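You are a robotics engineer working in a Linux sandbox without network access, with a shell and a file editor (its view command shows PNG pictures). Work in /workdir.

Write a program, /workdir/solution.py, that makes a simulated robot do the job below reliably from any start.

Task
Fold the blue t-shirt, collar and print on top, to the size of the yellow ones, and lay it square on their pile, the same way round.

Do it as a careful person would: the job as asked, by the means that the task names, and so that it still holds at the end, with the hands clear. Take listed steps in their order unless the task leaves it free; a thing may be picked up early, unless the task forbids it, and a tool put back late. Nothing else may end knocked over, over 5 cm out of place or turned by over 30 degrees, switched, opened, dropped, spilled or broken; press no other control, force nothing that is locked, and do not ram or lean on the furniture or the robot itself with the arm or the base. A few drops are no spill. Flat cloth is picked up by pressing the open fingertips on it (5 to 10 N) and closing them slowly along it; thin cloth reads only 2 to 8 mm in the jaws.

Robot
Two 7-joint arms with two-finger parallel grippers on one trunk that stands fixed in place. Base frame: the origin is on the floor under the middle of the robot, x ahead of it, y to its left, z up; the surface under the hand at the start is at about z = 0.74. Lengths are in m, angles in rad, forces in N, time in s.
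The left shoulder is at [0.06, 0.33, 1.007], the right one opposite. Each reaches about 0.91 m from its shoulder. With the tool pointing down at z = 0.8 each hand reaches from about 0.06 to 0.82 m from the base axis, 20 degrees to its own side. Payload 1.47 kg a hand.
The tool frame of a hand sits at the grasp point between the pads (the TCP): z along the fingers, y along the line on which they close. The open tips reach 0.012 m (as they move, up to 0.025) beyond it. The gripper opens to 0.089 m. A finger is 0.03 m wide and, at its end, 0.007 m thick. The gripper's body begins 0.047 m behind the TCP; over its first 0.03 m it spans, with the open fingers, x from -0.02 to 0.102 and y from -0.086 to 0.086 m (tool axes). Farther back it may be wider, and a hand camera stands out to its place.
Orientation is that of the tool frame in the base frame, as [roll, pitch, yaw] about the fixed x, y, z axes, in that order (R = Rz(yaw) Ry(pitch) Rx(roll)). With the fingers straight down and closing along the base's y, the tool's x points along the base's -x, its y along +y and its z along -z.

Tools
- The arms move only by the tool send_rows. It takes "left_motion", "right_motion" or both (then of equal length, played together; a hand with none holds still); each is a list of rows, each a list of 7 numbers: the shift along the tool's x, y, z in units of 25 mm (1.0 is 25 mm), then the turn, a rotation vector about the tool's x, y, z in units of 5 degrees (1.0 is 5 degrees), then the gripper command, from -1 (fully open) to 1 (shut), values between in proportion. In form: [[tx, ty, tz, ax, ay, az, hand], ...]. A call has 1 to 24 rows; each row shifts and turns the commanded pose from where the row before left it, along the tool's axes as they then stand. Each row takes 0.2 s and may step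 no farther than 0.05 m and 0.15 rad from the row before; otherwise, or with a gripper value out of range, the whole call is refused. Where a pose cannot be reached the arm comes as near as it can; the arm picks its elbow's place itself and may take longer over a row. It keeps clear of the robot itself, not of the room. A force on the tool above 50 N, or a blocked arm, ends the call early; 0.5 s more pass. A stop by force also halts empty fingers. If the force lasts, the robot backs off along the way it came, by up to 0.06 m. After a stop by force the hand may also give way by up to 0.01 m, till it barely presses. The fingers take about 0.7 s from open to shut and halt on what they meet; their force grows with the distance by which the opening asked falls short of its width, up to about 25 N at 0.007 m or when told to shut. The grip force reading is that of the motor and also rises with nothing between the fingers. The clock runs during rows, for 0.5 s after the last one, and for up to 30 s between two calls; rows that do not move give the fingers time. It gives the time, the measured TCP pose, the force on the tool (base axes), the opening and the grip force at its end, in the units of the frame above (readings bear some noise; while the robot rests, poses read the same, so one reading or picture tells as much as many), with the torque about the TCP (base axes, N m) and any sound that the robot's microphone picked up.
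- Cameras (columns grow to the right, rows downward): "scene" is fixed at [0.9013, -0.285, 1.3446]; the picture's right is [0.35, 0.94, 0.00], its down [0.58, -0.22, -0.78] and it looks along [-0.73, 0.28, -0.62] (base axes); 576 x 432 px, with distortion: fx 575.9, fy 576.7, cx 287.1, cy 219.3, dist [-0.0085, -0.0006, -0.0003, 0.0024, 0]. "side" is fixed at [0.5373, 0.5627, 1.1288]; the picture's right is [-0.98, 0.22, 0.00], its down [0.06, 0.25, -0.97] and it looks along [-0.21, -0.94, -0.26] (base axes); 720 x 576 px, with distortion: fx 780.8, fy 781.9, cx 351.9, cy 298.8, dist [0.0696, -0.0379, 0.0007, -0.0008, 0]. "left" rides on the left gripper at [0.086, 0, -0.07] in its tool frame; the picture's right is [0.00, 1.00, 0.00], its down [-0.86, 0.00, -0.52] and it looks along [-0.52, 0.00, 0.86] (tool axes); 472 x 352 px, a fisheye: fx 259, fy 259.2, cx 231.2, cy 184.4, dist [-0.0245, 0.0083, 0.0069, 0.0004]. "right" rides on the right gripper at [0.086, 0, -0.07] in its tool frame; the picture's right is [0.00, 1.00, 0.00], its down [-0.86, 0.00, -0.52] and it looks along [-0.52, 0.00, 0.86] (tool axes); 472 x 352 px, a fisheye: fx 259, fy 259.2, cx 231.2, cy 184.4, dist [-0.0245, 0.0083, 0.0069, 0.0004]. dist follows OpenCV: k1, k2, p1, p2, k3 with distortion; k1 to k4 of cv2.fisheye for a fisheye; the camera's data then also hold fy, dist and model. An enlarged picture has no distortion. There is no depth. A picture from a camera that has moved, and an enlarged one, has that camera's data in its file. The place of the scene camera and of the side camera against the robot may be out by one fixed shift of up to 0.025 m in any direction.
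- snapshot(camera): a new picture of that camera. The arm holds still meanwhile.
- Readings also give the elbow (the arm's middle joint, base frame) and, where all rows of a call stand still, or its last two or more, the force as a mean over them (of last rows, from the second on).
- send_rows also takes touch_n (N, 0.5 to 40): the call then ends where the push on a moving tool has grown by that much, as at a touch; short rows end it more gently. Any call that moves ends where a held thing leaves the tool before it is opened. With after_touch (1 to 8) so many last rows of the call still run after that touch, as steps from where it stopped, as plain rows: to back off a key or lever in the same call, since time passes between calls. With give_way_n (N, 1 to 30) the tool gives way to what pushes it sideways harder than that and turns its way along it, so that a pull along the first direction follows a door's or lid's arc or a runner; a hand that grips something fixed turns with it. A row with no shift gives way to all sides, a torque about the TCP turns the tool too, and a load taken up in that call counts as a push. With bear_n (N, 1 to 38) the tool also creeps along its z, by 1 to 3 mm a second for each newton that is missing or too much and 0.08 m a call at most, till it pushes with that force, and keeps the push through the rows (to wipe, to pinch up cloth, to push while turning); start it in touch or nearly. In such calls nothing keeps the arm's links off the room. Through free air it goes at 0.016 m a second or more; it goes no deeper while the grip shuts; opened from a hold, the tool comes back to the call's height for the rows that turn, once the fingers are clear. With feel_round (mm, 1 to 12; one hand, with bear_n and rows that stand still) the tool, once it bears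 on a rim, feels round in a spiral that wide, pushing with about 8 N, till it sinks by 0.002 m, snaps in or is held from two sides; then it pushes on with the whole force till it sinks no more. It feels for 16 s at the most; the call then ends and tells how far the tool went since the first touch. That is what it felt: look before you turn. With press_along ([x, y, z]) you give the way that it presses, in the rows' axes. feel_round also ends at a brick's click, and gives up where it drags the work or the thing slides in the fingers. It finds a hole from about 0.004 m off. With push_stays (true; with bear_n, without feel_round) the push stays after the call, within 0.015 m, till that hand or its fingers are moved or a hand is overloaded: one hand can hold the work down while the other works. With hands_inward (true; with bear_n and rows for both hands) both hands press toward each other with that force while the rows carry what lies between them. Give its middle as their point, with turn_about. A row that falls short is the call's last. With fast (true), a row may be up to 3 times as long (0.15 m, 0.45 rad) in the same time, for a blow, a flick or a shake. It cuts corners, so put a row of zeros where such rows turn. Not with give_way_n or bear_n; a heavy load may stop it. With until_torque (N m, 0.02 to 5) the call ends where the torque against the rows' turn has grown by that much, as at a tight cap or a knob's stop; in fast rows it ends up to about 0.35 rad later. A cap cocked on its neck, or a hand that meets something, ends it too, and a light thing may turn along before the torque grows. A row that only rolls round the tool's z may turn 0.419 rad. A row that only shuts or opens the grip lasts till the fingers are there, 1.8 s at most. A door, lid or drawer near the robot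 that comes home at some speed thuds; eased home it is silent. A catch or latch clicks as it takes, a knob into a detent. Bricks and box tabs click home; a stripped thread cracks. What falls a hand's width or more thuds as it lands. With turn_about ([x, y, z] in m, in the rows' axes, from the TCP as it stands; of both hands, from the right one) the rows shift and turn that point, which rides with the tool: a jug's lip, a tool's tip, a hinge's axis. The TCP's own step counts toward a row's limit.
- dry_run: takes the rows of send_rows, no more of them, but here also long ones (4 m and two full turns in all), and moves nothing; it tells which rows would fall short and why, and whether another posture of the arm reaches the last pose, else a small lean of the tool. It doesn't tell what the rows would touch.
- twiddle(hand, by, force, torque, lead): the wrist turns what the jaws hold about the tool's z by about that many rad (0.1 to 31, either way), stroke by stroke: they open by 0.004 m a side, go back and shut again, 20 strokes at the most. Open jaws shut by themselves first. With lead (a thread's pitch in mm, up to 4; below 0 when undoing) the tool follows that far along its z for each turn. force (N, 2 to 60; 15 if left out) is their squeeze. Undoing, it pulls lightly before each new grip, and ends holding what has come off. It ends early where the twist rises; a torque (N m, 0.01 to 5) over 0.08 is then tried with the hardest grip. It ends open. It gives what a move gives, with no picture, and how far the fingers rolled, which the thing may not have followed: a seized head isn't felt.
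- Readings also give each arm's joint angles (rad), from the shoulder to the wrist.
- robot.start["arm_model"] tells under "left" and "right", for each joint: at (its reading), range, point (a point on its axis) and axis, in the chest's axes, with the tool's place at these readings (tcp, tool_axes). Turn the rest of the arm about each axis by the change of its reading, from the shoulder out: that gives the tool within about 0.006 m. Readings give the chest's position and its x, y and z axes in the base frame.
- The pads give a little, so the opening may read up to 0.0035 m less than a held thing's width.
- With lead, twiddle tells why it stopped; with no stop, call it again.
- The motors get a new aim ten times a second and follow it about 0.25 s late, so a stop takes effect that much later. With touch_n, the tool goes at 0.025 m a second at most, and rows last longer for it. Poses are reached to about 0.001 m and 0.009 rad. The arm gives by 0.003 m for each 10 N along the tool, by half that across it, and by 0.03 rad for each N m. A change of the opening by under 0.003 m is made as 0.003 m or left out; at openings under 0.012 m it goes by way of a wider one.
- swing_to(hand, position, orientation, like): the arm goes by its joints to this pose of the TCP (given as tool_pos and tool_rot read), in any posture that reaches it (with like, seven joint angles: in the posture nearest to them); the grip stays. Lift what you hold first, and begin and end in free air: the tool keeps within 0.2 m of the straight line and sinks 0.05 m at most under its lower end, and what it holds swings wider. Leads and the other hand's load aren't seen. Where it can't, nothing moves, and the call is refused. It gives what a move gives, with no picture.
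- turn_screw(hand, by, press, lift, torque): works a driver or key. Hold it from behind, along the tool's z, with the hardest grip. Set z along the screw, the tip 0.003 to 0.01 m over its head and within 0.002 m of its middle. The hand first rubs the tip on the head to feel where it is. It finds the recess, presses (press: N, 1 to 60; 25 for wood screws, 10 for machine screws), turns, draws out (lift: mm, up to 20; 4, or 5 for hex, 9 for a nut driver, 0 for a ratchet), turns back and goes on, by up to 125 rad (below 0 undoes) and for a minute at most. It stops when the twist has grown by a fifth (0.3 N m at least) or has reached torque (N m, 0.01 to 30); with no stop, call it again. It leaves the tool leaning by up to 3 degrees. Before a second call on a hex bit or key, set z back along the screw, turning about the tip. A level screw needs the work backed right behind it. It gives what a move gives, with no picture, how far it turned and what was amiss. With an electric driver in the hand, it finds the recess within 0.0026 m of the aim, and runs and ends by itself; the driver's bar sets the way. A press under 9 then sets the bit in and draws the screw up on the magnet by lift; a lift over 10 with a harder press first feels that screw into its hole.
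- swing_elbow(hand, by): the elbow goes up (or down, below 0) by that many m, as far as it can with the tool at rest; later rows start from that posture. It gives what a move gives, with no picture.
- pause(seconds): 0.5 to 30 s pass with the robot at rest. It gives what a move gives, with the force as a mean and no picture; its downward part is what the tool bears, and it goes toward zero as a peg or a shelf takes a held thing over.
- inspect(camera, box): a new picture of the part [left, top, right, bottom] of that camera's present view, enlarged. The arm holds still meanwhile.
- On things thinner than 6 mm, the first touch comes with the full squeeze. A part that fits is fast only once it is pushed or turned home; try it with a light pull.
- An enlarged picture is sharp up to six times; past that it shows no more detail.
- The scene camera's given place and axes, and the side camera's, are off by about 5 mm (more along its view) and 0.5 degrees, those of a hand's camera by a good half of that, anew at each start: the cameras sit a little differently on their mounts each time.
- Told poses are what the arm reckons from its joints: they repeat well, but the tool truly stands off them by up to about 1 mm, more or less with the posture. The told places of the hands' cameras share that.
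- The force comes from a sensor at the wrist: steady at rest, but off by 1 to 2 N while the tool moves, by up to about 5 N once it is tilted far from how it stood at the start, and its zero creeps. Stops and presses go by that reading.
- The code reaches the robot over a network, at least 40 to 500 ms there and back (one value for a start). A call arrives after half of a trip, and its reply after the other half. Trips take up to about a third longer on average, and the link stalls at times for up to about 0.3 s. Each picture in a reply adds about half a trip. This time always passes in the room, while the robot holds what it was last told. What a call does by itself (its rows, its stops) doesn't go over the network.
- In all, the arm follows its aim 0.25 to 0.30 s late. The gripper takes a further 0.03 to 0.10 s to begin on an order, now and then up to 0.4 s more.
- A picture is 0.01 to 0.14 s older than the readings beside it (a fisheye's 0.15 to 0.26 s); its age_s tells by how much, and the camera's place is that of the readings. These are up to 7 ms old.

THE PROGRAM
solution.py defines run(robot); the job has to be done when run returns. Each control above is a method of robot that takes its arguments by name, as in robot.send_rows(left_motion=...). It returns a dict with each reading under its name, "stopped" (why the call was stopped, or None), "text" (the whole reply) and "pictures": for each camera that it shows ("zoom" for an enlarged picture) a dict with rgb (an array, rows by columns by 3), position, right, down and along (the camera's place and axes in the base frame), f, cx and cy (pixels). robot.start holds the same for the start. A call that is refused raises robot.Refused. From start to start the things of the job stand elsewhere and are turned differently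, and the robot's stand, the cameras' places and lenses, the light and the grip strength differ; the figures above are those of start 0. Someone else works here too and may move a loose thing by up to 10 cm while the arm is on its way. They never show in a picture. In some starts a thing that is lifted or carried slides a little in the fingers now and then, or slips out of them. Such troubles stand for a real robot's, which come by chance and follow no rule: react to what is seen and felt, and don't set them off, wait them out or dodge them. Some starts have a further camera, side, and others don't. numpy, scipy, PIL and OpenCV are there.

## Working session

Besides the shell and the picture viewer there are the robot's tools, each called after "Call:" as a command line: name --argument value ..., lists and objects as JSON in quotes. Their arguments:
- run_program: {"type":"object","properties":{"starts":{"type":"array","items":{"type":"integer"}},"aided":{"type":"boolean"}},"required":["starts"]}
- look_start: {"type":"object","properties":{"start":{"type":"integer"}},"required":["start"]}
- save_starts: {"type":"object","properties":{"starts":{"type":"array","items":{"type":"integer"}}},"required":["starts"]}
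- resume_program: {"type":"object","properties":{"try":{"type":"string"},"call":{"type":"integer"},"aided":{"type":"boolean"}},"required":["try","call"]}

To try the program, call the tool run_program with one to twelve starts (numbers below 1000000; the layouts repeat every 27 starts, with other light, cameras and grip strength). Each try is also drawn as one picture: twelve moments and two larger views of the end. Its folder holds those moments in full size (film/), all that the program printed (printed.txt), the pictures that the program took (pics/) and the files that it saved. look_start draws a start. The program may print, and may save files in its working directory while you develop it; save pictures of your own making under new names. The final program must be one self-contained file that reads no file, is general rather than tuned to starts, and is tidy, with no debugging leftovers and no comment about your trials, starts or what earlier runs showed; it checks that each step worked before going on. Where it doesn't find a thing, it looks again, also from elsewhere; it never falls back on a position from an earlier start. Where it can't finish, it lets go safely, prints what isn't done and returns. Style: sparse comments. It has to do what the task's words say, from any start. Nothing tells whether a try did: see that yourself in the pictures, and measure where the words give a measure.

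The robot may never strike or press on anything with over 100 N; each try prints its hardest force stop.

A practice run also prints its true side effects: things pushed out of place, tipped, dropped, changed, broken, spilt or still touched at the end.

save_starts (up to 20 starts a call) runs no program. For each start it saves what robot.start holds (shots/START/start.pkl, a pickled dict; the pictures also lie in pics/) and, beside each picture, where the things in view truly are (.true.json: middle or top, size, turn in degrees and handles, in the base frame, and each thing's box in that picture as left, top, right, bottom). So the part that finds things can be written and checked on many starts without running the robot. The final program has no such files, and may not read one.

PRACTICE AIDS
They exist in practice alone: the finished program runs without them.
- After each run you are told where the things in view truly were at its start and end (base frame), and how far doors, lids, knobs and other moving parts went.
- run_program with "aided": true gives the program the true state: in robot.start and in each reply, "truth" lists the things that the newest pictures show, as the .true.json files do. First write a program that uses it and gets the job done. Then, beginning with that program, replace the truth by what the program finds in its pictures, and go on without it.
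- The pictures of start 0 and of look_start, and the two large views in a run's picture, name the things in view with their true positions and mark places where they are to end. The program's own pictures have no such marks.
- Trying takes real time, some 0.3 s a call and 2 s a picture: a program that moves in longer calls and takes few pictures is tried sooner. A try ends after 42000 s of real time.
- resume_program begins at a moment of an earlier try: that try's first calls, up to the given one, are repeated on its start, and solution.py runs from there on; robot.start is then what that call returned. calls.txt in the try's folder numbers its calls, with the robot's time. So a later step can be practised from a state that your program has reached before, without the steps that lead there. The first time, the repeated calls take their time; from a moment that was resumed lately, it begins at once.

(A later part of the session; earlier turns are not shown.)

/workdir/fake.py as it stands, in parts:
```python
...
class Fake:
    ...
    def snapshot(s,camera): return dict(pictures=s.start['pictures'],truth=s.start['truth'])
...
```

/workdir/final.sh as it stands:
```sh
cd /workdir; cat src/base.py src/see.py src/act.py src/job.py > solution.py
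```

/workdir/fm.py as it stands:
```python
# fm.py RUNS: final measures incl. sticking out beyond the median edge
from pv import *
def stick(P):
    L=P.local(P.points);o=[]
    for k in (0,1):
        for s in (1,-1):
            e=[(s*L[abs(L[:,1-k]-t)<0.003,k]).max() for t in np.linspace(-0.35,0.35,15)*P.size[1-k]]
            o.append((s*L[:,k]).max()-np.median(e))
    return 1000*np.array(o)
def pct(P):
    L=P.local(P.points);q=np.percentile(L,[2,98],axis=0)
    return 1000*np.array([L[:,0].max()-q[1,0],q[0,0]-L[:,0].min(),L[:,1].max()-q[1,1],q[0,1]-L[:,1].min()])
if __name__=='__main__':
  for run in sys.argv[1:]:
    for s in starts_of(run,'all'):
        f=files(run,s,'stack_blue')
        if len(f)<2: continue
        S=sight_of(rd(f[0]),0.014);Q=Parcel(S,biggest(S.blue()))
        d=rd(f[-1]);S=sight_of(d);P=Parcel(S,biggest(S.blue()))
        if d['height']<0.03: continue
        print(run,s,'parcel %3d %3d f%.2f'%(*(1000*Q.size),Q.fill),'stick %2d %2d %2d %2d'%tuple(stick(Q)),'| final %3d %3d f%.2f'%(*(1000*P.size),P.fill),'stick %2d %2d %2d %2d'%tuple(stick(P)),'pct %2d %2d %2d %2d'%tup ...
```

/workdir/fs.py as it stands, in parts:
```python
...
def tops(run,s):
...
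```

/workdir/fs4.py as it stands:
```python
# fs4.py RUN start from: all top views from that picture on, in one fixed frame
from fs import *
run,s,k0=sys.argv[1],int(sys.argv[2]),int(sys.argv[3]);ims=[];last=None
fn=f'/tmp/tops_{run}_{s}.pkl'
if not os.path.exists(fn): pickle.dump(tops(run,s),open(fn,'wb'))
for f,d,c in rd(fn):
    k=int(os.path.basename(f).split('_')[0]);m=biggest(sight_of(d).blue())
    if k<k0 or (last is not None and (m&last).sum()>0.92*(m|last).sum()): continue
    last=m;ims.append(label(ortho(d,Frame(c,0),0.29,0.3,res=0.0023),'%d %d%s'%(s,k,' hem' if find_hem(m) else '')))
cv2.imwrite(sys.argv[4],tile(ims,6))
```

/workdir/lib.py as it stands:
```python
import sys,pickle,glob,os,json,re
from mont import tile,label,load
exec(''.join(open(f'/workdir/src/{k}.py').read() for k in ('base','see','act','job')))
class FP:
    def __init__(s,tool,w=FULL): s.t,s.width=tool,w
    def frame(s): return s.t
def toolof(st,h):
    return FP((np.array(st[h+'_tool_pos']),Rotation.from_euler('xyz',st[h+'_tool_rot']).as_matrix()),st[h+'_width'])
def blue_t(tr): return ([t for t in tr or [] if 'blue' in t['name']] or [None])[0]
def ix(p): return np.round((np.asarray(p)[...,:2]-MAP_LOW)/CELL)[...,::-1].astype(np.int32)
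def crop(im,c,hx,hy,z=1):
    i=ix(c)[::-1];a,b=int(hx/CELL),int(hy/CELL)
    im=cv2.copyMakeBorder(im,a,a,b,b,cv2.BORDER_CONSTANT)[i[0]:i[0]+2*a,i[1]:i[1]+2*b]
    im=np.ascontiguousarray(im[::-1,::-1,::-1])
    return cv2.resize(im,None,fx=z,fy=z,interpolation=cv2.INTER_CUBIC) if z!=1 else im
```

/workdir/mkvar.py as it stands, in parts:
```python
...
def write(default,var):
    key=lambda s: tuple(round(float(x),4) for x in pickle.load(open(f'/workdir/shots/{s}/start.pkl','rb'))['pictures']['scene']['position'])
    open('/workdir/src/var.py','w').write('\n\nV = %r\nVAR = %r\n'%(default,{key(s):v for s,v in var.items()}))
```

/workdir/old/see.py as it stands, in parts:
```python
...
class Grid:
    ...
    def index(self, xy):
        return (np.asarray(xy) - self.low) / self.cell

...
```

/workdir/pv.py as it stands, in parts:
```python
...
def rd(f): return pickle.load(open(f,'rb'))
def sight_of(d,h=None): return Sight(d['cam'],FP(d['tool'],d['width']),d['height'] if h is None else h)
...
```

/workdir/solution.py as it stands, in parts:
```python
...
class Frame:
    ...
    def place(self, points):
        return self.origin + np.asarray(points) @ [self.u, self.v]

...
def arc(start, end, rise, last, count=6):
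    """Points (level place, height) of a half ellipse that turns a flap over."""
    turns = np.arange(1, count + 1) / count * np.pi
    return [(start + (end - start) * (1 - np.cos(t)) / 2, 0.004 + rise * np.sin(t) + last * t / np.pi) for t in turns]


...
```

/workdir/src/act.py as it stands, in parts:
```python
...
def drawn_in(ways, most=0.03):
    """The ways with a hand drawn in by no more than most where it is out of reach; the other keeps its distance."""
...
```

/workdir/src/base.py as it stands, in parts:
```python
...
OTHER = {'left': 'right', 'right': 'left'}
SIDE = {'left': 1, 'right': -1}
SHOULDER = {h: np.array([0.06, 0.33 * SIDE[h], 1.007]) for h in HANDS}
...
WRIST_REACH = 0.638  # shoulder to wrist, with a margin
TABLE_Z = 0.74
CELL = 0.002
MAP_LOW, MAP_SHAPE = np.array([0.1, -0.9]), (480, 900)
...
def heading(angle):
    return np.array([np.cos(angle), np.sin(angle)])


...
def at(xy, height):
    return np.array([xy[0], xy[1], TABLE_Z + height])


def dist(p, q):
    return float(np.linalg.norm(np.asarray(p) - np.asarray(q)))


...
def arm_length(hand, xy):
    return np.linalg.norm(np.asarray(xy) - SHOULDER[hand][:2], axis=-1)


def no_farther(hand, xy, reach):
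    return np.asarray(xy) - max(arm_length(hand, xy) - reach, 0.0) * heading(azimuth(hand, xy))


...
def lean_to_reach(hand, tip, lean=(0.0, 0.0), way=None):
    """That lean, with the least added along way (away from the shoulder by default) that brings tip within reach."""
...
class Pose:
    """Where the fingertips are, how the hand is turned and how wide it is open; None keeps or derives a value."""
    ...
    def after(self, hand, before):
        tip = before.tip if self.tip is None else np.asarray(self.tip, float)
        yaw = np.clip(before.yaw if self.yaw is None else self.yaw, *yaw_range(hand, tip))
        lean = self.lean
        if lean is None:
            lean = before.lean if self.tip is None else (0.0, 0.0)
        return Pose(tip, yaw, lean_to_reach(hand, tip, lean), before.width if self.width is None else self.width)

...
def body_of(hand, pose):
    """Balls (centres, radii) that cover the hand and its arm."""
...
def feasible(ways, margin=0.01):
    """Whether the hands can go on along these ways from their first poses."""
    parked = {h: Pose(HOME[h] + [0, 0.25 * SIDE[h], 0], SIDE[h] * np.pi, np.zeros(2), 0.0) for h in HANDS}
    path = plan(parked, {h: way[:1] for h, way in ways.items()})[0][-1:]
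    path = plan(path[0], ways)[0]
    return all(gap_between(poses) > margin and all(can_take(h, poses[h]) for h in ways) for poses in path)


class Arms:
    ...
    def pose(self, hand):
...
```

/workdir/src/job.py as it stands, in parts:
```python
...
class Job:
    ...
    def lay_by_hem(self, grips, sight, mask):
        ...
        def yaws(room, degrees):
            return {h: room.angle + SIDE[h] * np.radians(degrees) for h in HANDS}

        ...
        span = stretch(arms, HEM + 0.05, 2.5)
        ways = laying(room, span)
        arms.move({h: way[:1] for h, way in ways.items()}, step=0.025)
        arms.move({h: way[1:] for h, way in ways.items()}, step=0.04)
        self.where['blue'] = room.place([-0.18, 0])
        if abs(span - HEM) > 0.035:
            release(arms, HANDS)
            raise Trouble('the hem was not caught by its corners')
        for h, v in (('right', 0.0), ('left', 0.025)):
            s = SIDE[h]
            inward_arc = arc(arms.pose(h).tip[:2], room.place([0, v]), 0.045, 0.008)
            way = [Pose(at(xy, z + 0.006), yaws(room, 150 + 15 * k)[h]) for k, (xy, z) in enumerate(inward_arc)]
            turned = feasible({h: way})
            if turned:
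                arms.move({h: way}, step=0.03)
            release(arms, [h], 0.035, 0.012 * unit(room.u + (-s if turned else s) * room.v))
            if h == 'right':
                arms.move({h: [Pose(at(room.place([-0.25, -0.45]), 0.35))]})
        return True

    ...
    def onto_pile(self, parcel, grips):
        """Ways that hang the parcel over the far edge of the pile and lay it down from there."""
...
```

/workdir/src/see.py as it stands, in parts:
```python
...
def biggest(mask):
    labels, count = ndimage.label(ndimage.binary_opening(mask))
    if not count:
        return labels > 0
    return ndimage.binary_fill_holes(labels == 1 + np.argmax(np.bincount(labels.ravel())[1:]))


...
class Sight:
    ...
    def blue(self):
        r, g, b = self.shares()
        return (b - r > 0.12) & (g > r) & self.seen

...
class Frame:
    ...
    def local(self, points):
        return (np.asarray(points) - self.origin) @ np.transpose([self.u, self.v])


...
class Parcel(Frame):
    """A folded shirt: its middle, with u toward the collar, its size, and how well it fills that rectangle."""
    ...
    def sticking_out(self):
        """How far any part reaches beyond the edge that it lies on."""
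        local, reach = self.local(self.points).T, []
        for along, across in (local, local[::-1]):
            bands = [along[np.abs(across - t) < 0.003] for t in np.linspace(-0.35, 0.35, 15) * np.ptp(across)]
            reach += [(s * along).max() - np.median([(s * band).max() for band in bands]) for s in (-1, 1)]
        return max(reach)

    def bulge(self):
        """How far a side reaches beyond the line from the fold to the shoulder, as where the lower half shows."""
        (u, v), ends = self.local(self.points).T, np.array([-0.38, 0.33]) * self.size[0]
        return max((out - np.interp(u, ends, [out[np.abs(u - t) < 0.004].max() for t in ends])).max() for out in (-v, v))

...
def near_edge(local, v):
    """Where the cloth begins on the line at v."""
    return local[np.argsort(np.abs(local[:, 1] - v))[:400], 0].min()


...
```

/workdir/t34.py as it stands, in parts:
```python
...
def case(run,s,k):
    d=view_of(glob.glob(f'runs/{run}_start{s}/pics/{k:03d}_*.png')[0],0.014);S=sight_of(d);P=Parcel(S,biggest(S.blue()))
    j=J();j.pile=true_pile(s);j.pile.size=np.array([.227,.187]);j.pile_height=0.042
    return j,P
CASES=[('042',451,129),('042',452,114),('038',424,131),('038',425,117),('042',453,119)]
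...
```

View /workdir/v/a.png

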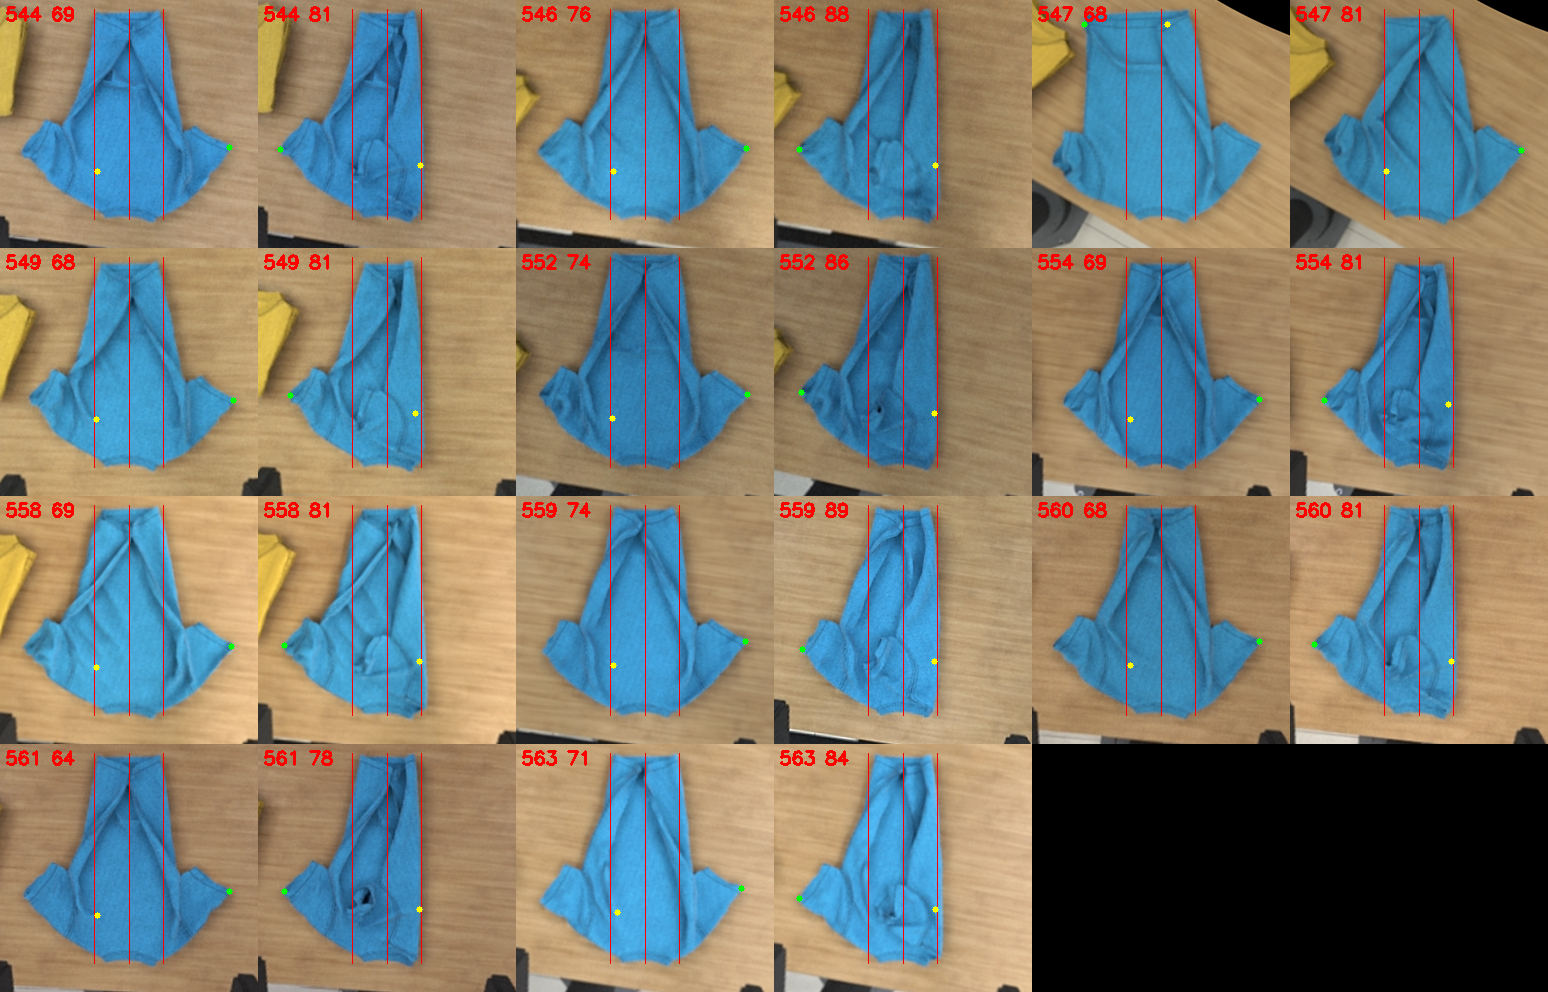

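```bash
cd /workdir && cat > t47.py <<'EOF'
from fs import *
for run in sys.argv[1:]:
  rows=[]
  for dn in sorted(glob.glob(f'runs/{run}_start*')):
    s=int(dn.split('start')[1]); fn=f'/tmp/tops_{run}_{s}.pkl'
    if not os.path.exists(fn): pickle.dump(tops(run,s),open(fn,'wb'))
    got=[]
    for f,d,c in rd(fn):
        d=dict(d,height=.014); sg=sight_of(d); m=biggest(sg.blue()); k=int(os.path.basename(f).split('_')[0])
        if k<100 or k>150: continue
        P=Parcel(sg,m)
        if P.face_up and P.size[0]<.28 and P.fill>.75: got.append((k,P,d))
    if not got: continue
    tb=[g for g in got if dist(g[1].origin,got[0][1].origin)<.03][-1]
    P=tb[1]; r=[*(1000*P.size),100*P.fill,1000*P.local(P.print.mean(0))[1],1000*P.bulge()]
    ld=[g for g in got if dist(g[1].origin,got[0][1].origin)>.1]
    if ld:
        sg=sight_of(dict(ld[0][2],height=.054)); Q=Parcel(sg,biggest(sg.blue())); r+=[*(1000*Q.size),100*Q.fill,1000*Q.local(Q.print.mean(0))[1],1000*Q.bulge(),1000*Q.sticking_out()]
    else: r+=[np.nan]*6
    rows.append(r); print(run,s,tb[0],'table %.0fx%.0f fill %.0f off %3.0f bulge %2.0f | laid %.0fx%.0f fill %.0f off %3.0f bulge %2.0f stick %2.0f'%tuple(r))
  print('mean',np.nanmean(rows,0).round(1),'\nsd  ',np.nanstd(rows,0).round(1))
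EOF
python3 t47.py 047 048
```

```text
047 515 129 table 235x174 fill 90 off  -2 bulge  8 | laid 231x189 fill 88 off   3 bulge  5 stick  7
047 516 121 table 237x176 fill 87 off  -4 bulge 12 | laid 223x184 fill 89 off  -2 bulge 12 stick  7
047 518 129 table 230x166 fill 92 off  -2 bulge 12 | laid 219x175 fill 91 off  -4 bulge  6 stick  5
047 519 121 table 235x179 fill 88 off  -2 bulge 15 | laid 233x188 fill 88 off  -0 bulge 15 stick  7
047 522 128 table 229x180 fill 91 off   7 bulge 16 | laid 231x190 fill 89 off   8 bulge 15 stick  6
047 525 119 table 237x190 fill 85 off  -0 bulge  9 | laid 233x198 fill 87 off  -3 bulge  9 stick  6
047 526 116 table 239x181 fill 89 off  -4 bulge  7 | laid 235x186 fill 91 off  -7 bulge  7 stick  8
047 529 118 table 226x180 fill 91 off   4 bulge 10 | laid 220x191 fill 89 off   5 bulge  4 stick  7
047 532 132 table 250x182 fill 86 off   7 bulge 14 | laid nanxnan fill nan off nan bulge nan stick nan
047 533 115 table 234x172 fill 88 off   5 bulge  8 | laid 232x191 fill 87 off  11 bulge  6 stick  5
047 535 120 table 243x185 fill 88 off -10 bulge  6 | laid 227x196 fill 90 off  -6 bulge  4 stick  7
047 537 121 table 248x171 fill 85 off  -9 bulge  6 | laid 237x172 fill 89 off  -3 bulge  6 stick 13
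mean [236.9 178.   88.3  -0.7  10.2 229.2 187.3  89.    0.    7.9   7.2] 
sd   [7.  6.3 2.2 5.4 3.4 5.8 7.5 1.3 5.4 3.9 2. ]
048 544 118 table 225x172 fill 89 off   1 bulge  7 | laid 219x180 fill 90 off   0 bulge  5 stick  8
048 546 122 table 217x173 fill 88 off  -5 bulge  8 | laid 221x175 fill 88 off  -4 bulge 14 stick 10
048 547 123 table 236x182 fill 89 off  -2 bulge  4 | laid 230x207 fill 87 off  -3 bulge  6 stick  6
048 549 124 table 233x166 fill 91 off   5 bulge  6 | laid 227x184 fill 88 off   6 bulge  5 stick  7
048 552 127 table 243x172 fill 90 off -16 bulge  6 | laid nanxnan fill nan off nan bulge nan stick nan
048 554 115 table 223x176 fill 83 off  -5 bulge 10 | laid 226x188 fill 89 off  -4 bulge  7 stick  5
048 558 120 table 235x179 fill 87 off   5 bulge 13 | laid 229x182 fill 90 off  12 bulge  7 stick  4
048 559 124 table 237x165 fill 89 off -12 bulge  4 | laid 227x178 fill 87 off  -6 bulge  6 stick  8
048 560 119 table 229x175 fill 90 off  -4 bulge  5 | laid 227x189 fill 90 off  -2 bulge  5 stick  6
048 561 116 table 226x176 fill 87 off   1 bulge  9 | laid 224x182 fill 89 off  -3 bulge  9 stick 10
048 563 116 table 223x175 fill 88 off   3 bulge  8 | laid 230x201 fill 86 off   6 bulge  6 stick  8
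mean [ 2.297e+02  1.737e+02  8.850e+01 -2.700e+00  7.300e+00  2.259e+02
  1.864e+02  8.850e+01  1.000e-01  7.200e+00  7.200e+00] 
sd   [7.5 4.8 2.1 6.5 2.4 3.5 9.7 1.3 5.7 2.5 1.9]
```

```bash
cd /workdir && python3 - <<'EOF'
p='src/job.py'; s=open(p).read()
old=s[s.index("        for h, v in (('right', 0.0), ('left', 0.025)):"):s.index("            if turned:\n")]
new='''        for h, v in (('right', 0.0), ('left', 0.025)):
            s, corner, goal = SIDE[h], arms.pose(h).tip[:2], room.place([0, v])
            inward_arc = arc(corner, no_farther(h, goal, LOW_REACH), 0.045, 0.008)
            way = [Pose(at(xy, z + 0.006), yaws(room, 150 + 15 * k)[h]) for k, (xy, z) in enumerate(inward_arc)]
            for_other_hand = arm_length(h, goal) > LOW_REACH and arm_length(OTHER[h], corner) < 0.78
            turned = not for_other_hand and feasible({h: way})
'''
open(p,'w').write(s.replace(old,new))
p='src/base.py'; s=open(p).read()
s=s.replace("TABLE_Z = 0.74\n","LOW_REACH = 0.855    # shoulder to fingertips on the table, with the forearm still well above it\nTABLE_Z = 0.74\n",1)
open(p,'w').write(s)
EOF
sh final.sh; diff old/final_048.py solution.py
cat > t48.py <<'EOF'
import numpy as np, solution as S
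for r in (.80,.835,.845,.855,.865,.873,.891):
    for z in (.014,.026):
        tip=S.at(S.SHOULDER['left'][:2]+r*S.heading(-.6),z); p=S.Pose(tip,4.0,S.lean_to_reach('left',tip),0.035)
        c,rad=S.body_of('left',p)
        print(r,z,'lean %.2f'%np.linalg.norm(p.lean),'forearm clear %.3f'%((c[-5:,2]-rad[-5:]).min()-.74))
EOF
python3 t48.py
grep -h "carry_over send" runs/04[345]_*/log.txt | cut -c1-200 | tail -12; head -30 t35.py
```

```text
21a22
> LOW_REACH = 0.855    # shoulder to fingertips on the table, with the forearm still well above it
999,1000c1000,1001
<             s = SIDE[h]
<             inward_arc = arc(arms.pose(h).tip[:2], room.place([0, v]), 0.045, 0.008)
---
>             s, corner, goal = SIDE[h], arms.pose(h).tip[:2], room.place([0, v])
>             inward_arc = arc(corner, no_farther(h, goal, LOW_REACH), 0.045, 0.008)
1002c1003,1004
<             turned = feasible({h: way})
---
>             for_other_hand = arm_length(h, goal) > LOW_REACH and arm_length(OTHER[h], corner) < 0.78
>             turned = not for_other_hand and feasible({h: way})
0.8 0.014 lean 0.35 forearm clear 0.178
0.8 0.026 lean 0.35 forearm clear 0.190
0.835 0.014 lean 0.53 forearm clear 0.146
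0.835 0.026 lean 0.53 forearm clear 0.158
0.845 0.014 lean 0.58 forearm clear 0.136
0.845 0.026 lean 0.58 forearm clear 0.148
0.855 0.014 lean 0.65 forearm clear 0.120
0.855 0.026 lean 0.62 forearm clear 0.137
0.865 0.014 lean 0.73 forearm clear 0.102
0.865 0.026 lean 0.70 forearm clear 0.120
0.873 0.014 lean 0.80 forearm clear 0.084
0.873 0.026 lean 0.78 forearm clear 0.102
0.891 0.014 lean 1.03 forearm clear 0.025
0.891 0.026 lean 1.03 forearm clear 0.037
 31 carry_over send_[6] t=248.9 real=46 L 0.647 0.063 0.775 w0.0072 F8 q0.1,0.8,1.7 | R 0.648 -0.073 0.773 w0.0080 F8 q0.1,0.8,1.8 
 32 carry_over send_[24] t=254.5 real=94 L 0.772 0.339 1.060 w0.0068 F3 q-0.4,0.8,1.1 | R 0.737 0.182 1.047 w0.0072 F6 q0.2,0.9,1.6 
 33 carry_over send_[3] t=255.9 real=22 L 0.775 0.419 1.059 w0.0068 F4 q-0.5,0.8,0.9 | R 0.731 0.263 1.040 w0.0068 F6 q0.5,1.2,1.6 
 35 carry_over send_[17] t=260.1 real=90 L 0.552 0.472 0.824 w0.0068 F2 q-0.7,0.4,0.8 | R 0.527 0.323 0.824 w0.0068 F3 q0.9,1.1,2.4 
 36 carry_over send_[7] t=262.9 real=30 L 0.543 0.475 0.942 w0.0496 F0 q-0.7,0.2,0.7 | R 0.518 0.325 0.940 w0.0504 F1 q1.0,1.0,2.4 
 42 carry_over send_[20] t=278.0 real=4 L 0.538 0.566 0.993 w0.0504 F1 q-0.8,0.3,0.7 | R 0.514 0.225 0.992 w0.0504 F1 q0.3,0.7,2.5 
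 43 carry_over send_[4] t=280.2 real=2 L 0.537 0.467 0.897 w0.0504 F0 q-0.7,0.2,0.8 | R 0.515 0.326 0.902 w0.0504 F1 q0.7,1.1,2.5 
 46 carry_over send_[3] t=281.8 real=9 L 0.537 0.467 0.825 w0.0504 F1 q-0.7,0.4,0.8 | R 0.517 0.325 0.831 w0.0504 F1 q0.7,1.2,2.5 
 47 carry_over send_[6] t=286.0 real=106 L 0.541 0.464 0.816 w0.0076 F8 q-0.7,0.4,0.8 | R 0.525 0.336 0.814 w0.0076 F8 q0.8,1.3,2.4 
 48 carry_over send_[17] t=290.0 real=97 L 0.778 0.416 1.053 w0.0068 F5 q-0.5,0.8,0.9 | R 0.724 0.272 1.033 w0.0068 F8 q0.5,1.3,2.2 
 50 carry_over send_[17] t=294.4 real=97 L 0.566 0.473 0.823 w0.0068 F4 q-0.6,0.5,0.7 | R 0.528 0.333 0.823 w0.0068 F5 q0.7,1.2,2.6 
 51 carry_over send_[7] t=296.5 real=30 L 0.557 0.476 0.942 w0.0500 F0 q-0.7,0.3,0.8 | R 0.518 0.333 0.940 w0.0496 F1 q0.7,1.0,2.6 
from t34 import *
for c in CASES:
    j,parcel=case(*c);local=parcel.local(parcel.points);low,high=np.percentile(local[local[:,0]<-0.06,1],[0.5,99.5])
    def edge(side,inset):
        v=(low+high)/2+side*max((high-low)/2-0.06,0.056);return parcel.place([near_edge(local,v)+inset,v])
    grips={h:Pose(edge(s,0.008),parcel.angle+s*np.radians(255),-0.24*s*parcel.v,0.05) for h,s in SIDE.items()}
    s=-1;way=heading(parcel.angle-s*np.radians(40))
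    old=parcel.local(grips['right'].tip)
    grips['right']=Pose(extreme(parcel.points,-way)+0.012*way,parcel.angle+s*np.radians(230),np.zeros(2),0.05)
    print(c,'fold width %.3f'%(high-low),old.round(3),parcel.local(grips['right'].tip).round(3),'within',within_reach(grips),'gap %.3f'%gap_between({h:level_grip(h,g) for h,g in grips.items()}))
    w=j.onto_pile(parcel,grips);report(w)
    print('   R local',[(1000*j.pile.local(p.tip[:2])).round().astype(int).tolist() for p in w['right'][3:]])
    print('   L local',[(1000*j.pile.local(p.tip[:2])).round().astype(int).tolist() for p in w['left'][3:]])
```

```bash
cd /workdir && cat t34.py | head -30; cat > t49.py <<'EOF'
from t34 import *
for c in CASES:
    j,parcel=case(*c);local=parcel.local(parcel.points);low,high=np.percentile(local[local[:,0]<-0.06,1],[0.5,99.5])
    def edge(side,inset,margin=.06):
        v=(low+high)/2+side*max((high-low)/2-margin,0.056);return parcel.place([near_edge(local,v)+inset,v])
    grips={h:Pose(edge(s,0.008,.06 if h=='left' else .016),parcel.angle+s*np.radians(255),-0.24*s*parcel.v,0.05) for h,s in SIDE.items()}
    w=drawn_in(j.onto_pile(parcel,grips)); print(c,feasible(w))
    P=[p.after('right',p) for p in w['right']]
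    print('  lean',[round(float(np.linalg.norm(p.lean)),2) for p in P])
    print('  forearm',[round(float((lambda c,r:(c[-5:,2]-r[-5:]).min())(*body_of('right',p))-.74),2) for p in P])
EOF
python3 t49.py
```

```text
# the two-handed carry on real far-pile pictures: what stands in its way
from fs import *
from ms import true_pile
class J(Job):
    def __init__(s): pass
def case(run,s,k):
    d=view_of(glob.glob(f'runs/{run}_start{s}/pics/{k:03d}_*.png')[0],0.014);S=sight_of(d);P=Parcel(S,biggest(S.blue()))
    j=J();j.pile=true_pile(s);j.pile.size=np.array([.227,.187]);j.pile_height=0.042
    return j,P
CASES=[('042',451,129),('042',452,114),('038',424,131),('038',425,117),('042',453,119)]
def report(ways):
    parked = {h: Pose(HOME[h] + [0, 0.25 * SIDE[h], 0], SIDE[h] * np.pi, np.zeros(2), 0.0) for h in HANDS}
    path = plan(parked, {h: way[:1] for h, way in ways.items()})[0][-1:]
    path,ends = plan(path[0], ways)
    for k in ends:
        p=path[k];r=p['right'];l=p['left']
        print('   R',r.tip.round(3),'lean',r.lean.round(2),'%.2f'%np.linalg.norm(r.lean),'span %+.0f'%(1000*(wrist_span('right',r.tip,r.lean)-WRIST_REACH)),'yaw %.2f'%r.yaw,'| L lean',l.lean.round(2),'gap %.3f'%gap_between(p))
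    print('   worst span %+.0f gap %.3f'%(1000*max(wrist_span('right',p['right'].tip,p['right'].lean)-WRIST_REACH for p in path),min(map(gap_between,path))),feasible(ways))
if __name__=='__main__':
  for c in CASES:
    j,parcel=case(*c);local=parcel.local(parcel.points);low,high=np.percentile(local[local[:,0]<-0.06,1],[0.5,99.5])
    def edge(side,inset):
        v=(low+high)/2+side*max((high-low)/2-0.06,0.056);return parcel.place([near_edge(local,v)+inset,v])
    grips={h:Pose(edge(s,0.008),parcel.angle+s*np.radians(255),-0.24*s*parcel.v,0.05) for h,s in SIDE.items()}
    print(c,'fold width %.3f'%(high-low));report(j.onto_pile(parcel,grips))Traceback (most recent call last):
  File "/workdir/t49.py", line 3, in <module>
    j,parcel=case(*c);local=parcel.local(parcel.points);low,high=np.percentile(local[local[:,0]<-0.06,1],[0.5,99.5])
             ~~~~^^^^
  File "/workdir/t34.py", line 7, in case
    d=view_of(glob.glob(f'runs/{run}_start{s}/pics/{k:03d}_*.png')[0],0.014);S=sight_of(d);P=Parcel(S,biggest(S.blue()))
              ~~~~~~~~~~~~~~~~~~~~~~~~~~~~~~~~~~~~~~~~~~~~~~~~~~~~^^^
IndexError: list index out of range
```

```bash
cd /workdir && sed -i "s/^for c in CASES:/for c in [('047',532,132),('047',533,115),('048',559,124),('048',560,119),('048',561,116)]:/" t49.py && python3 t49.py; head -5 pv.py
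```

```text
('047', 532, 132) True
  lean [0.24, 0.46, 0.52, 1.47, 1.45, 1.4, 0.51, 0.43]
  forearm [0.23, 0.32, 0.39, 0.23, 0.21, 0.2, 0.22, 0.2]
('047', 533, 115) True
  lean [0.24, 0.46, 0.72, 1.45, 1.42, 1.26, 0.51, 0.45]
  forearm [0.23, 0.3, 0.32, 0.23, 0.2, 0.21, 0.22, 0.2]
('048', 559, 124) True
  lean [0.24, 0.46, 0.52, 1.45, 1.42, 1.38, 0.56, 0.48]
  forearm [0.24, 0.32, 0.37, 0.22, 0.2, 0.19, 0.21, 0.2]
('048', 560, 119) True
  lean [0.24, 0.46, 0.67, 1.47, 1.42, 1.26, 0.51, 0.43]
  forearm [0.23, 0.32, 0.32, 0.23, 0.21, 0.22, 0.22, 0.2]
('048', 561, 116) True
  lean [0.24, 0.46, 0.52, 0.95, 0.9, 0.77, 0.32, 0.24]
  forearm [0.23, 0.32, 0.36, 0.28, 0.27, 0.28, 0.25, 0.23]
# pv.py RUN starts pattern which hx hy cols [out]: ortho mosaics of saved finds (zoom pictures)
from lib import *
def proj_any(cam,P):
    if cam.get('model')=='fisheye' or (len(cam.get('dist',[]))==4): return project(cam,P)
    d=P-cam['position'];x,y,z=(d@np.asarray(cam[k]) for k in ('right','down','along'))
```

```bash
cd /workdir && cp solution.py old/final_051.py && rm -rf old/src_051 && cp -r src old/src_051 && cat > solution.py <<'EOF'
def run(robot):
    open('log.txt', 'w').write(robot.start['text'])
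    robot.snapshot(camera='side')
EOF
```

```text
(no output)
```

Call:
resume_program --try "048_start555" --call 49

```text
start 555: the program ran to its end; ended at 120 s after 1 calls; force stops 1, the hardest at 76 N; side effects: tee is still touched; picture: runs/050_start555/film.png
truly, at the start (base frame, m): blue t-shirt middle [0.542, -0.26, 0.772], its own corners (two of the hem, then the upper outer ends) [[0.464, -0.242, 0.741], [0.536, -0.255, 0.741], [0.561, -0.368, 0.741], [0.51, -0.171, 0.741]], the middle of its top edge [0.616, -0.305, 0.745], 21% lying open; folded yellow t-shirt middle [0.423, -0.033, 0.771], turned -79.0 degrees; folded yellow t-shirt middle [0.434, -0.021, 0.75], turned -81.0 degrees
truly, at the end (base frame, m): blue t-shirt middle [0.563, -0.351, 0.748], its own corners (two of the hem, then the upper outer ends) [[0.749, -0.278, 0.763], [0.735, -0.281, 0.755], [0.57, -0.516, 0.748], [0.432, -0.209, 0.756]], the middle of its top edge [0.379, -0.438, 0.743], 69% lying open; folded yellow t-shirt middle [0.423, -0.033, 0.771], turned -79.0 degrees; folded yellow t-shirt middle [0.434, -0.021, 0.75], turned -81.0 degrees
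```

```bash
cd /workdir && sh final.sh; cat runs/050_start555/log.txt; ls runs/050_start555/pics runs/050_start555/film
```

```text
clock: 119.6
left_tool_pos: [0.7239, -0.234, 0.7725]
left_tool_rot: [2.209, 0.225, 1.059]
left_contact_force: [0.1, 0.0, 1.9]
left_ft_torque: [0.0, 0.05, -0.02]
left_width: 0.0329
left_grip_force: 0.1
left_joint angles: [-2.225, -1.688, 2.224, 0.421, 1.346, 0.279, 1.45]
left_elbow: [0.268, 0.1279, 0.9411]
right_tool_pos: [0.6398, -0.7904, 1.1139]
right_tool_rot: [3.037, -0.441, -0.421]
right_contact_force: [0.3, 0.4, 0.2]
right_ft_torque: [-0.06, 0.04, -0.04]
right_width: 0.0348
right_grip_force: 0.1
right_joint angles: [-0.365, 0.791, -0.745, 0.763, 0.599, 1.276, -0.419]
right_elbow: [0.2668, -0.447, 1.1859]
left joints allow a turn about the tool's z of: [4.712, -1.571]
chest position: [0.0001, 0.0, 1.007]
chest axes: [[1.0, 0.0, 0.0], [0.0, 1.0, 0.0], [0.0, 0.0, 1.0]]
stops so far: 1, the hardest at 76 N
stopped in row 7 (left hand): the force on the tool passed its limit at 76 N (the readings are from after the stop); the commanded pose is now the measured oneruns/050_start555/film:
00_108s.png
01_108s.png
02_108s.png
03_116s.png
04_116s.png
05_116s.png
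06_116s.png
07_116s.png
08_116s.png
09_120s.png
10_120s.png
11_120s.png

runs/050_start555/pics:
068_side.json
068_side.png
```

```bash
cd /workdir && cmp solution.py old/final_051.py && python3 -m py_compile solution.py
```

```text
(no output)
```

Call:
run_program --starts '[567,568,569,570,572,574,578,582,586,592,593,609]'

```text
start 567: the program ran to its end; ended at 251 s after 105 calls; force stops 0; side effects: none; picture: runs/051_start567/film.png
truly, at the start (base frame, m): blue t-shirt middle [0.548, -0.095, 0.772], its own corners (two of the hem, then the upper outer ends) [[0.469, -0.101, 0.741], [0.541, -0.092, 0.741], [0.598, -0.194, 0.741], [0.492, -0.019, 0.741]], the middle of its top edge [0.632, -0.117, 0.745], 20% lying open; folded yellow t-shirt middle [0.468, 0.174, 0.771], turned -106.0 degrees; folded yellow t-shirt middle [0.477, 0.175, 0.75], turned -109.0 degrees
truly, at the end (base frame, m): blue t-shirt middle [0.455, 0.175, 0.795], its own corners (two of the hem, then the upper outer ends) [[0.481, 0.166, 0.795], [0.502, 0.169, 0.787], [0.512, 0.212, 0.807], [0.491, 0.108, 0.793]], the middle of its top edge [0.582, 0.148, 0.784], 27% lying open
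The blue t-shirt lies folded on the pile.

start 568: the program ran to its end; ended at 238 s after 109 calls; force stops 0; side effects: none; picture: runs/051_start568/film.png
truly, at the start (base frame, m): blue t-shirt middle [0.587, -0.058, 0.772], its own corners (two of the hem, then the upper outer ends) [[0.509, -0.073, 0.741], [0.58, -0.055, 0.741], [0.649, -0.149, 0.741], [0.522, 0.011, 0.741]], the middle of its top edge [0.673, -0.07, 0.745], 21% lying open; folded yellow t-shirt middle [0.61, 0.265, 0.771], turned -80.0 degrees; folded yellow t-shirt middle [0.621, 0.277, 0.75], turned -83.0 degrees
truly, at the end (base frame, m): blue t-shirt middle [0.601, 0.257, 0.796], its own corners (two of the hem, then the upper outer ends) [[0.629, 0.254, 0.788], [0.644, 0.248, 0.8], [0.663, 0.311, 0.793], [0.627, 0.236, 0.802]], the middle of its top edge [0.724, 0.292, 0.784], 28% lying open
The blue t-shirt lies folded on the pile.

start 569: the program ran to its end; ended at 254 s after 112 calls; force stops 0; side effects: none; picture: runs/051_start569/film.png
truly, at the start (base frame, m): blue t-shirt middle [0.501, 0.045, 0.772], its own corners (two of the hem, then the upper outer ends) [[0.422, 0.044, 0.741], [0.495, 0.049, 0.741], [0.546, -0.055, 0.741], [0.45, 0.125, 0.741]], the middle of its top edge [0.584, 0.019, 0.745], 21% lying open; folded yellow t-shirt middle [0.508, 0.323, 0.771], turned -104.0 degrees; folded yellow t-shirt middle [0.517, 0.323, 0.75], turned -106.0 degrees
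truly, at the end (base frame, m): blue t-shirt middle [0.493, 0.325, 0.796], its own corners (two of the hem, then the upper outer ends) [[0.553, 0.327, 0.786], [0.545, 0.31, 0.79], [0.531, 0.363, 0.81], [0.54, 0.346, 0.795]], the middle of its top edge [0.613, 0.289, 0.783], 26% lying open
The blue t-shirt lies folded on the pile.

start 570: the program ran to its end; ended at 230 s after 104 calls; force stops 0; side effects: none; picture: runs/051_start570/film.png
truly, at the start (base frame, m): blue t-shirt middle [0.47, -0.143, 0.772], its own corners (two of the hem, then the upper outer ends) [[0.392, -0.131, 0.741], [0.464, -0.138, 0.741], [0.497, -0.25, 0.741], [0.433, -0.056, 0.741]], the middle of its top edge [0.547, -0.184, 0.745], 21% lying open; folded yellow t-shirt middle [0.552, 0.112, 0.771], turned -88.0 degrees; folded yellow t-shirt middle [0.562, 0.117, 0.75], turned -91.0 degrees
truly, at the end (base frame, m): blue t-shirt middle [0.538, 0.115, 0.796], its own corners (two of the hem, then the upper outer ends) [[0.598, 0.148, 0.786], [0.589, 0.12, 0.788], [0.584, 0.166, 0.808], [0.577, 0.067, 0.799]], the middle of its top edge [0.656, 0.108, 0.789], 25% lying open
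The blue t-shirt lies folded on the pile.

start 572: the program ran to its end; ended at 280 s after 119 calls; force stops 0; side effects: none; picture: runs/051_start572/film.png
truly, at the start (base frame, m): blue t-shirt middle [0.529, -0.01, 0.772], its own corners (two of the hem, then the upper outer ends) [[0.45, -0.004, 0.741], [0.523, -0.005, 0.741], [0.565, -0.115, 0.741], [0.486, 0.074, 0.741]], the middle of its top edge [0.609, -0.044, 0.745], 20% lying open; folded yellow t-shirt middle [0.476, 0.31, 0.771], turned -88.0 degrees; folded yellow t-shirt middle [0.487, 0.315, 0.75], turned -90.0 degrees
truly, at the end (base frame, m): blue t-shirt middle [0.465, 0.313, 0.796], its own corners (two of the hem, then the upper outer ends) [[0.516, 0.327, 0.797], [0.517, 0.311, 0.79], [0.515, 0.373, 0.805], [0.521, 0.296, 0.797]], the middle of its top edge [0.585, 0.296, 0.783], 28% lying open
The blue t-shirt lies folded on the pile.

start 574: the program ran to its end; ended at 260 s after 112 calls; force stops 0; side effects: none; picture: runs/051_start574/film.png
truly, at the start (base frame, m): blue t-shirt middle [0.678, -0.233, 0.772], its own corners (two of the hem, then the upper outer ends) [[0.601, -0.252, 0.741], [0.671, -0.231, 0.741], [0.745, -0.321, 0.741], [0.61, -0.168, 0.741]], the middle of its top edge [0.765, -0.24, 0.745], 20% lying open; folded yellow t-shirt middle [0.61, 0.046, 0.771], turned -106.0 degrees; folded yellow t-shirt middle [0.62, 0.047, 0.75], turned -108.0 degrees
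truly, at the end (base frame, m): blue t-shirt middle [0.598, 0.053, 0.796], its own corners (two of the hem, then the upper outer ends) [[0.64, 0.007, 0.795], [0.639, 0.034, 0.792], [0.634, 0.097, 0.812], [0.619, 0.081, 0.798]], the middle of its top edge [0.721, 0.022, 0.783], 27% lying open
The blue t-shirt lies folded on the pile.

start 578: the program ran to its end; ended at 284 s after 115 calls; force stops 0; side effects: none; picture: runs/051_start578/film.png
truly, at the start (base frame, m): blue t-shirt middle [0.493, -0.186, 0.772], its own corners (two of the hem, then the upper outer ends) [[0.414, -0.178, 0.741], [0.486, -0.181, 0.741], [0.526, -0.291, 0.741], [0.451, -0.101, 0.741]], the middle of its top edge [0.572, -0.222, 0.745], 20% lying open; folded yellow t-shirt middle [0.371, 0.033, 0.771], turned -89.0 degrees; folded yellow t-shirt middle [0.381, 0.037, 0.75], turned -91.0 degrees
truly, at the end (base frame, m): blue t-shirt middle [0.359, 0.036, 0.795], its own corners (two of the hem, then the upper outer ends) [[0.421, 0.046, 0.786], [0.402, 0.021, 0.787], [0.419, 0.083, 0.806], [0.4, 0.018, 0.799]], the middle of its top edge [0.478, 0.018, 0.783], 27% lying open
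The blue t-shirt lies folded on the pile.

start 582: the program ran to its end; ended at 623 s after 257 calls; force stops 0; side effects: none; picture: runs/051_start582/film.png
truly, at the start (base frame, m): blue t-shirt middle [0.542, -0.26, 0.772], its own corners (two of the hem, then the upper outer ends) [[0.464, -0.242, 0.741], [0.536, -0.254, 0.741], [0.561, -0.368, 0.741], [0.51, -0.17, 0.741]], the middle of its top edge [0.616, -0.305, 0.745], 21% lying open; folded yellow t-shirt middle [0.423, -0.033, 0.771], turned -79.0 degrees; folded yellow t-shirt middle [0.434, -0.021, 0.75], turned -81.0 degrees
truly, at the end (base frame, m): blue t-shirt middle [0.42, -0.039, 0.796], its own corners (two of the hem, then the upper outer ends) [[0.489, -0.051, 0.791], [0.452, -0.03, 0.79], [0.455, 0.035, 0.798], [0.489, -0.066, 0.794]], the middle of its top edge [0.544, -0.025, 0.778], 26% lying open
Attempt 1 failed: the shirt is not folded square to the size of the others.
The blue t-shirt lies folded on the pile.

start 586: the program ran to its end; ended at 286 s after 110 calls; force stops 0; side effects: none; picture: runs/051_start586/film.png
truly, at the start (base frame, m): blue t-shirt middle [0.42, 0.319, 0.772], its own corners (two of the hem, then the upper outer ends) [[0.342, 0.304, 0.741], [0.412, 0.321, 0.741], [0.482, 0.228, 0.741], [0.355, 0.388, 0.741]], the middle of its top edge [0.506, 0.308, 0.745], 20% lying open; folded yellow t-shirt middle [0.36, 0.548, 0.771], turned -81.0 degrees; folded yellow t-shirt middle [0.371, 0.559, 0.75], turned -84.0 degrees
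truly, at the end (base frame, m): blue t-shirt middle [0.347, 0.54, 0.797], its own corners (two of the hem, then the upper outer ends) [[0.387, 0.549, 0.79], [0.373, 0.542, 0.787], [0.418, 0.599, 0.794], [0.396, 0.511, 0.798]], the middle of its top edge [0.478, 0.551, 0.783], 27% lying open; folded yellow t-shirt middle [0.36, 0.548, 0.771], turned -81.0 degrees; folded yellow t-shirt middle [0.371, 0.559, 0.75], turned -84.0 degrees
The blue t-shirt lies folded on the pile.

start 592: the program ran to its end; ended at 246 s after 106 calls; force stops 0; side effects: none; picture: runs/051_start592/film.png
truly, at the start (base frame, m): blue t-shirt middle [0.604, -0.038, 0.772], its own corners (two of the hem, then the upper outer ends) [[0.525, -0.034, 0.741], [0.598, -0.033, 0.741], [0.642, -0.141, 0.741], [0.558, 0.045, 0.741]], the middle of its top edge [0.685, -0.07, 0.745], 20% lying open; folded yellow t-shirt middle [0.625, 0.233, 0.771], turned -113.0 degrees
truly, at the end (base frame, m): blue t-shirt middle [0.62, 0.235, 0.796], its own corners (two of the hem, then the upper outer ends) [[0.694, 0.224, 0.794], [0.668, 0.197, 0.788], [0.683, 0.253, 0.807], [0.642, 0.222, 0.793]], the middle of its top edge [0.731, 0.188, 0.784], 28% lying open
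The blue t-shirt lies folded on the pile.

start 593: the program ran to its end; ended at 283 s after 106 calls; force stops 0; side effects: none; picture: runs/051_start593/film.png
truly, at the start (base frame, m): blue t-shirt middle [0.654, -0.04, 0.772], its own corners (two of the hem, then the upper outer ends) [[0.579, -0.015, 0.741], [0.649, -0.034, 0.741], [0.664, -0.15, 0.741], [0.631, 0.052, 0.741]], the middle of its top edge [0.724, -0.092, 0.745], 21% lying open; folded yellow t-shirt middle [0.644, 0.185, 0.771], turned -118.0 degrees; folded yellow t-shirt middle [0.653, 0.189, 0.75], turned -120.0 degrees
truly, at the end (base frame, m): blue t-shirt middle [0.635, 0.187, 0.796], its own corners (two of the hem, then the upper outer ends) [[0.703, 0.189, 0.785], [0.664, 0.193, 0.793], [0.709, 0.185, 0.803], [0.702, 0.199, 0.793]], the middle of its top edge [0.744, 0.127, 0.784], 29% lying open
The blue t-shirt lies folded on the pile.

start 609: the program ran to its end; ended at 271 s after 114 calls; force stops 0; side effects: none; picture: runs/051_start609/film.png
truly, at the start (base frame, m): blue t-shirt middle [0.542, -0.26, 0.772], its own corners (two of the hem, then the upper outer ends) [[0.464, -0.242, 0.741], [0.536, -0.255, 0.741], [0.561, -0.368, 0.741], [0.51, -0.171, 0.741]], the middle of its top edge [0.616, -0.305, 0.745], 21% lying open; folded yellow t-shirt middle [0.423, -0.033, 0.771], turned -79.0 degrees; folded yellow t-shirt middle [0.434, -0.021, 0.75], turned -81.0 degrees
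truly, at the end (base frame, m): blue t-shirt middle [0.412, -0.035, 0.796], its own corners (two of the hem, then the upper outer ends) [[0.483, -0.049, 0.79], [0.451, -0.016, 0.787], [0.42, -0.029, 0.814], [0.481, -0.044, 0.793]], the middle of its top edge [0.52, -0.016, 0.783], 27% lying open
The blue t-shirt lies folded on the pile.
```

```bash
cd /workdir; python3 t47.py 051; python3 fs4.py 051 582 0 v/b.png; python3 fin.py 051; cp v/a.png v/fin051.png
```

```text
051 567 116 table 237x179 fill 86 off  -2 bulge 12 | laid 240x180 fill 89 off   1 bulge  7 stick  9
051 568 116 table 238x181 fill 87 off   6 bulge 11 | laid 238x188 fill 89 off  12 bulge 12 stick  6
051 569 122 table 236x176 fill 90 off   8 bulge  8 | laid 229x177 fill 93 off   9 bulge  4 stick  3
051 570 112 table 236x164 fill 90 off -11 bulge  7 | laid 232x176 fill 90 off -12 bulge  4 stick 10
051 572 128 table 234x178 fill 93 off  -6 bulge  6 | laid 226x194 fill 92 off -12 bulge  3 stick  6
051 574 123 table 235x186 fill 84 off   7 bulge  6 | laid 234x183 fill 89 off   5 bulge  8 stick  8
051 578 127 table 238x177 fill 87 off  -4 bulge  9 | laid 232x196 fill 87 off -10 bulge  5 stick  6
051 582 122 table 219x202 fill 85 off   1 bulge 18 | laid 215x216 fill 86 off  -4 bulge 17 stick  9
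051 586 121 table 237x167 fill 93 off  -6 bulge  7 | laid 240x180 fill 88 off  -2 bulge  5 stick  5
051 592 116 table 235x182 fill 91 off  -5 bulge  5 | laid 228x205 fill 87 off   3 bulge  5 stick  9
051 593 117 table 235x178 fill 90 off   2 bulge  3 | laid 234x193 fill 89 off   8 bulge  7 stick  7
051 609 123 table 231x173 fill 92 off   5 bulge  3 | laid 224x199 fill 86 off  -3 bulge  5 stick 12
mean [234.3 178.4  89.   -0.3   8.  230.9 190.6  88.7  -0.4   6.7   7.6] 
sd   [ 5.1  9.1  3.   5.8  4.1  6.8 11.8  2.1  7.8  3.7  2.4]
567 132_right.png size 241 x 180 fill 0.89 angle   1 stick  8  1  2  1 edges far 11 near  3 left -3 right -1 print off 2 bulge 7 motif 66
568 134_left.png size 239 x 189 fill 0.90 angle   4 stick  6  3  1  2 edges far 13 near  0 left  0 right  6 print off 12 bulge 12 motif 68
569 138_left.png size 231 x 178 fill 0.93 angle   1 stick  4  1  2  1 edges far -1 near  4 left -5 right -3 print off 11 bulge 4 motif 68
570 129_right.png size 232 x 180 fill 0.90 angle  -2 stick 10  0  2  3 edges far  3 near -1 left  1 right -8 print off -11 bulge 4 motif 68
572 146_left.png size 227 x 195 fill 0.91 angle  -2 stick  6  2  6  2 edges far  1 near -1 left 12 right -6 print off -10 bulge 2 motif 68
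574 140_right.png size 235 x 184 fill 0.89 angle   0 stick  7  2  1  3 edges far  2 near  2 left  3 right -6 print off 5 bulge 7 motif 68
578 144_right.png size 231 x 196 fill 0.88 angle   0 stick  6  2  6  6 edges far -3 near  8 left 10 right -2 print off -9 bulge 3 motif 65
582 297_right.png size 231 x 183 fill 0.87 angle   0 stick  3  3  7  4 edges far  6 near -4 left -4 right -1 print off -9 bulge 4 motif 67
586 138_left.png size 242 x 181 fill 0.88 angle   0 stick  6  3  2  4 edges far  9 near  3 left -7 right  0 print off 0 bulge 5 motif 66
592 132_left.png size 230 x 206 fill 0.87 angle   4 stick  5  2  0  8 edges far  8 near -5 left  7 right 10 print off 3 bulge 5 motif 67
593 133_right.png size 236 x 195 fill 0.89 angle   1 stick  7  1  0  8 edges far  9 near  0 left -3 right  9 print off 8 bulge 6 motif 68
609 141_right.png size 225 x 199 fill 0.86 angle   0 stick  8  2 12  2 edges far -1 near -2 left 11 right  0 print off -2 bulge 5 motif 68
```

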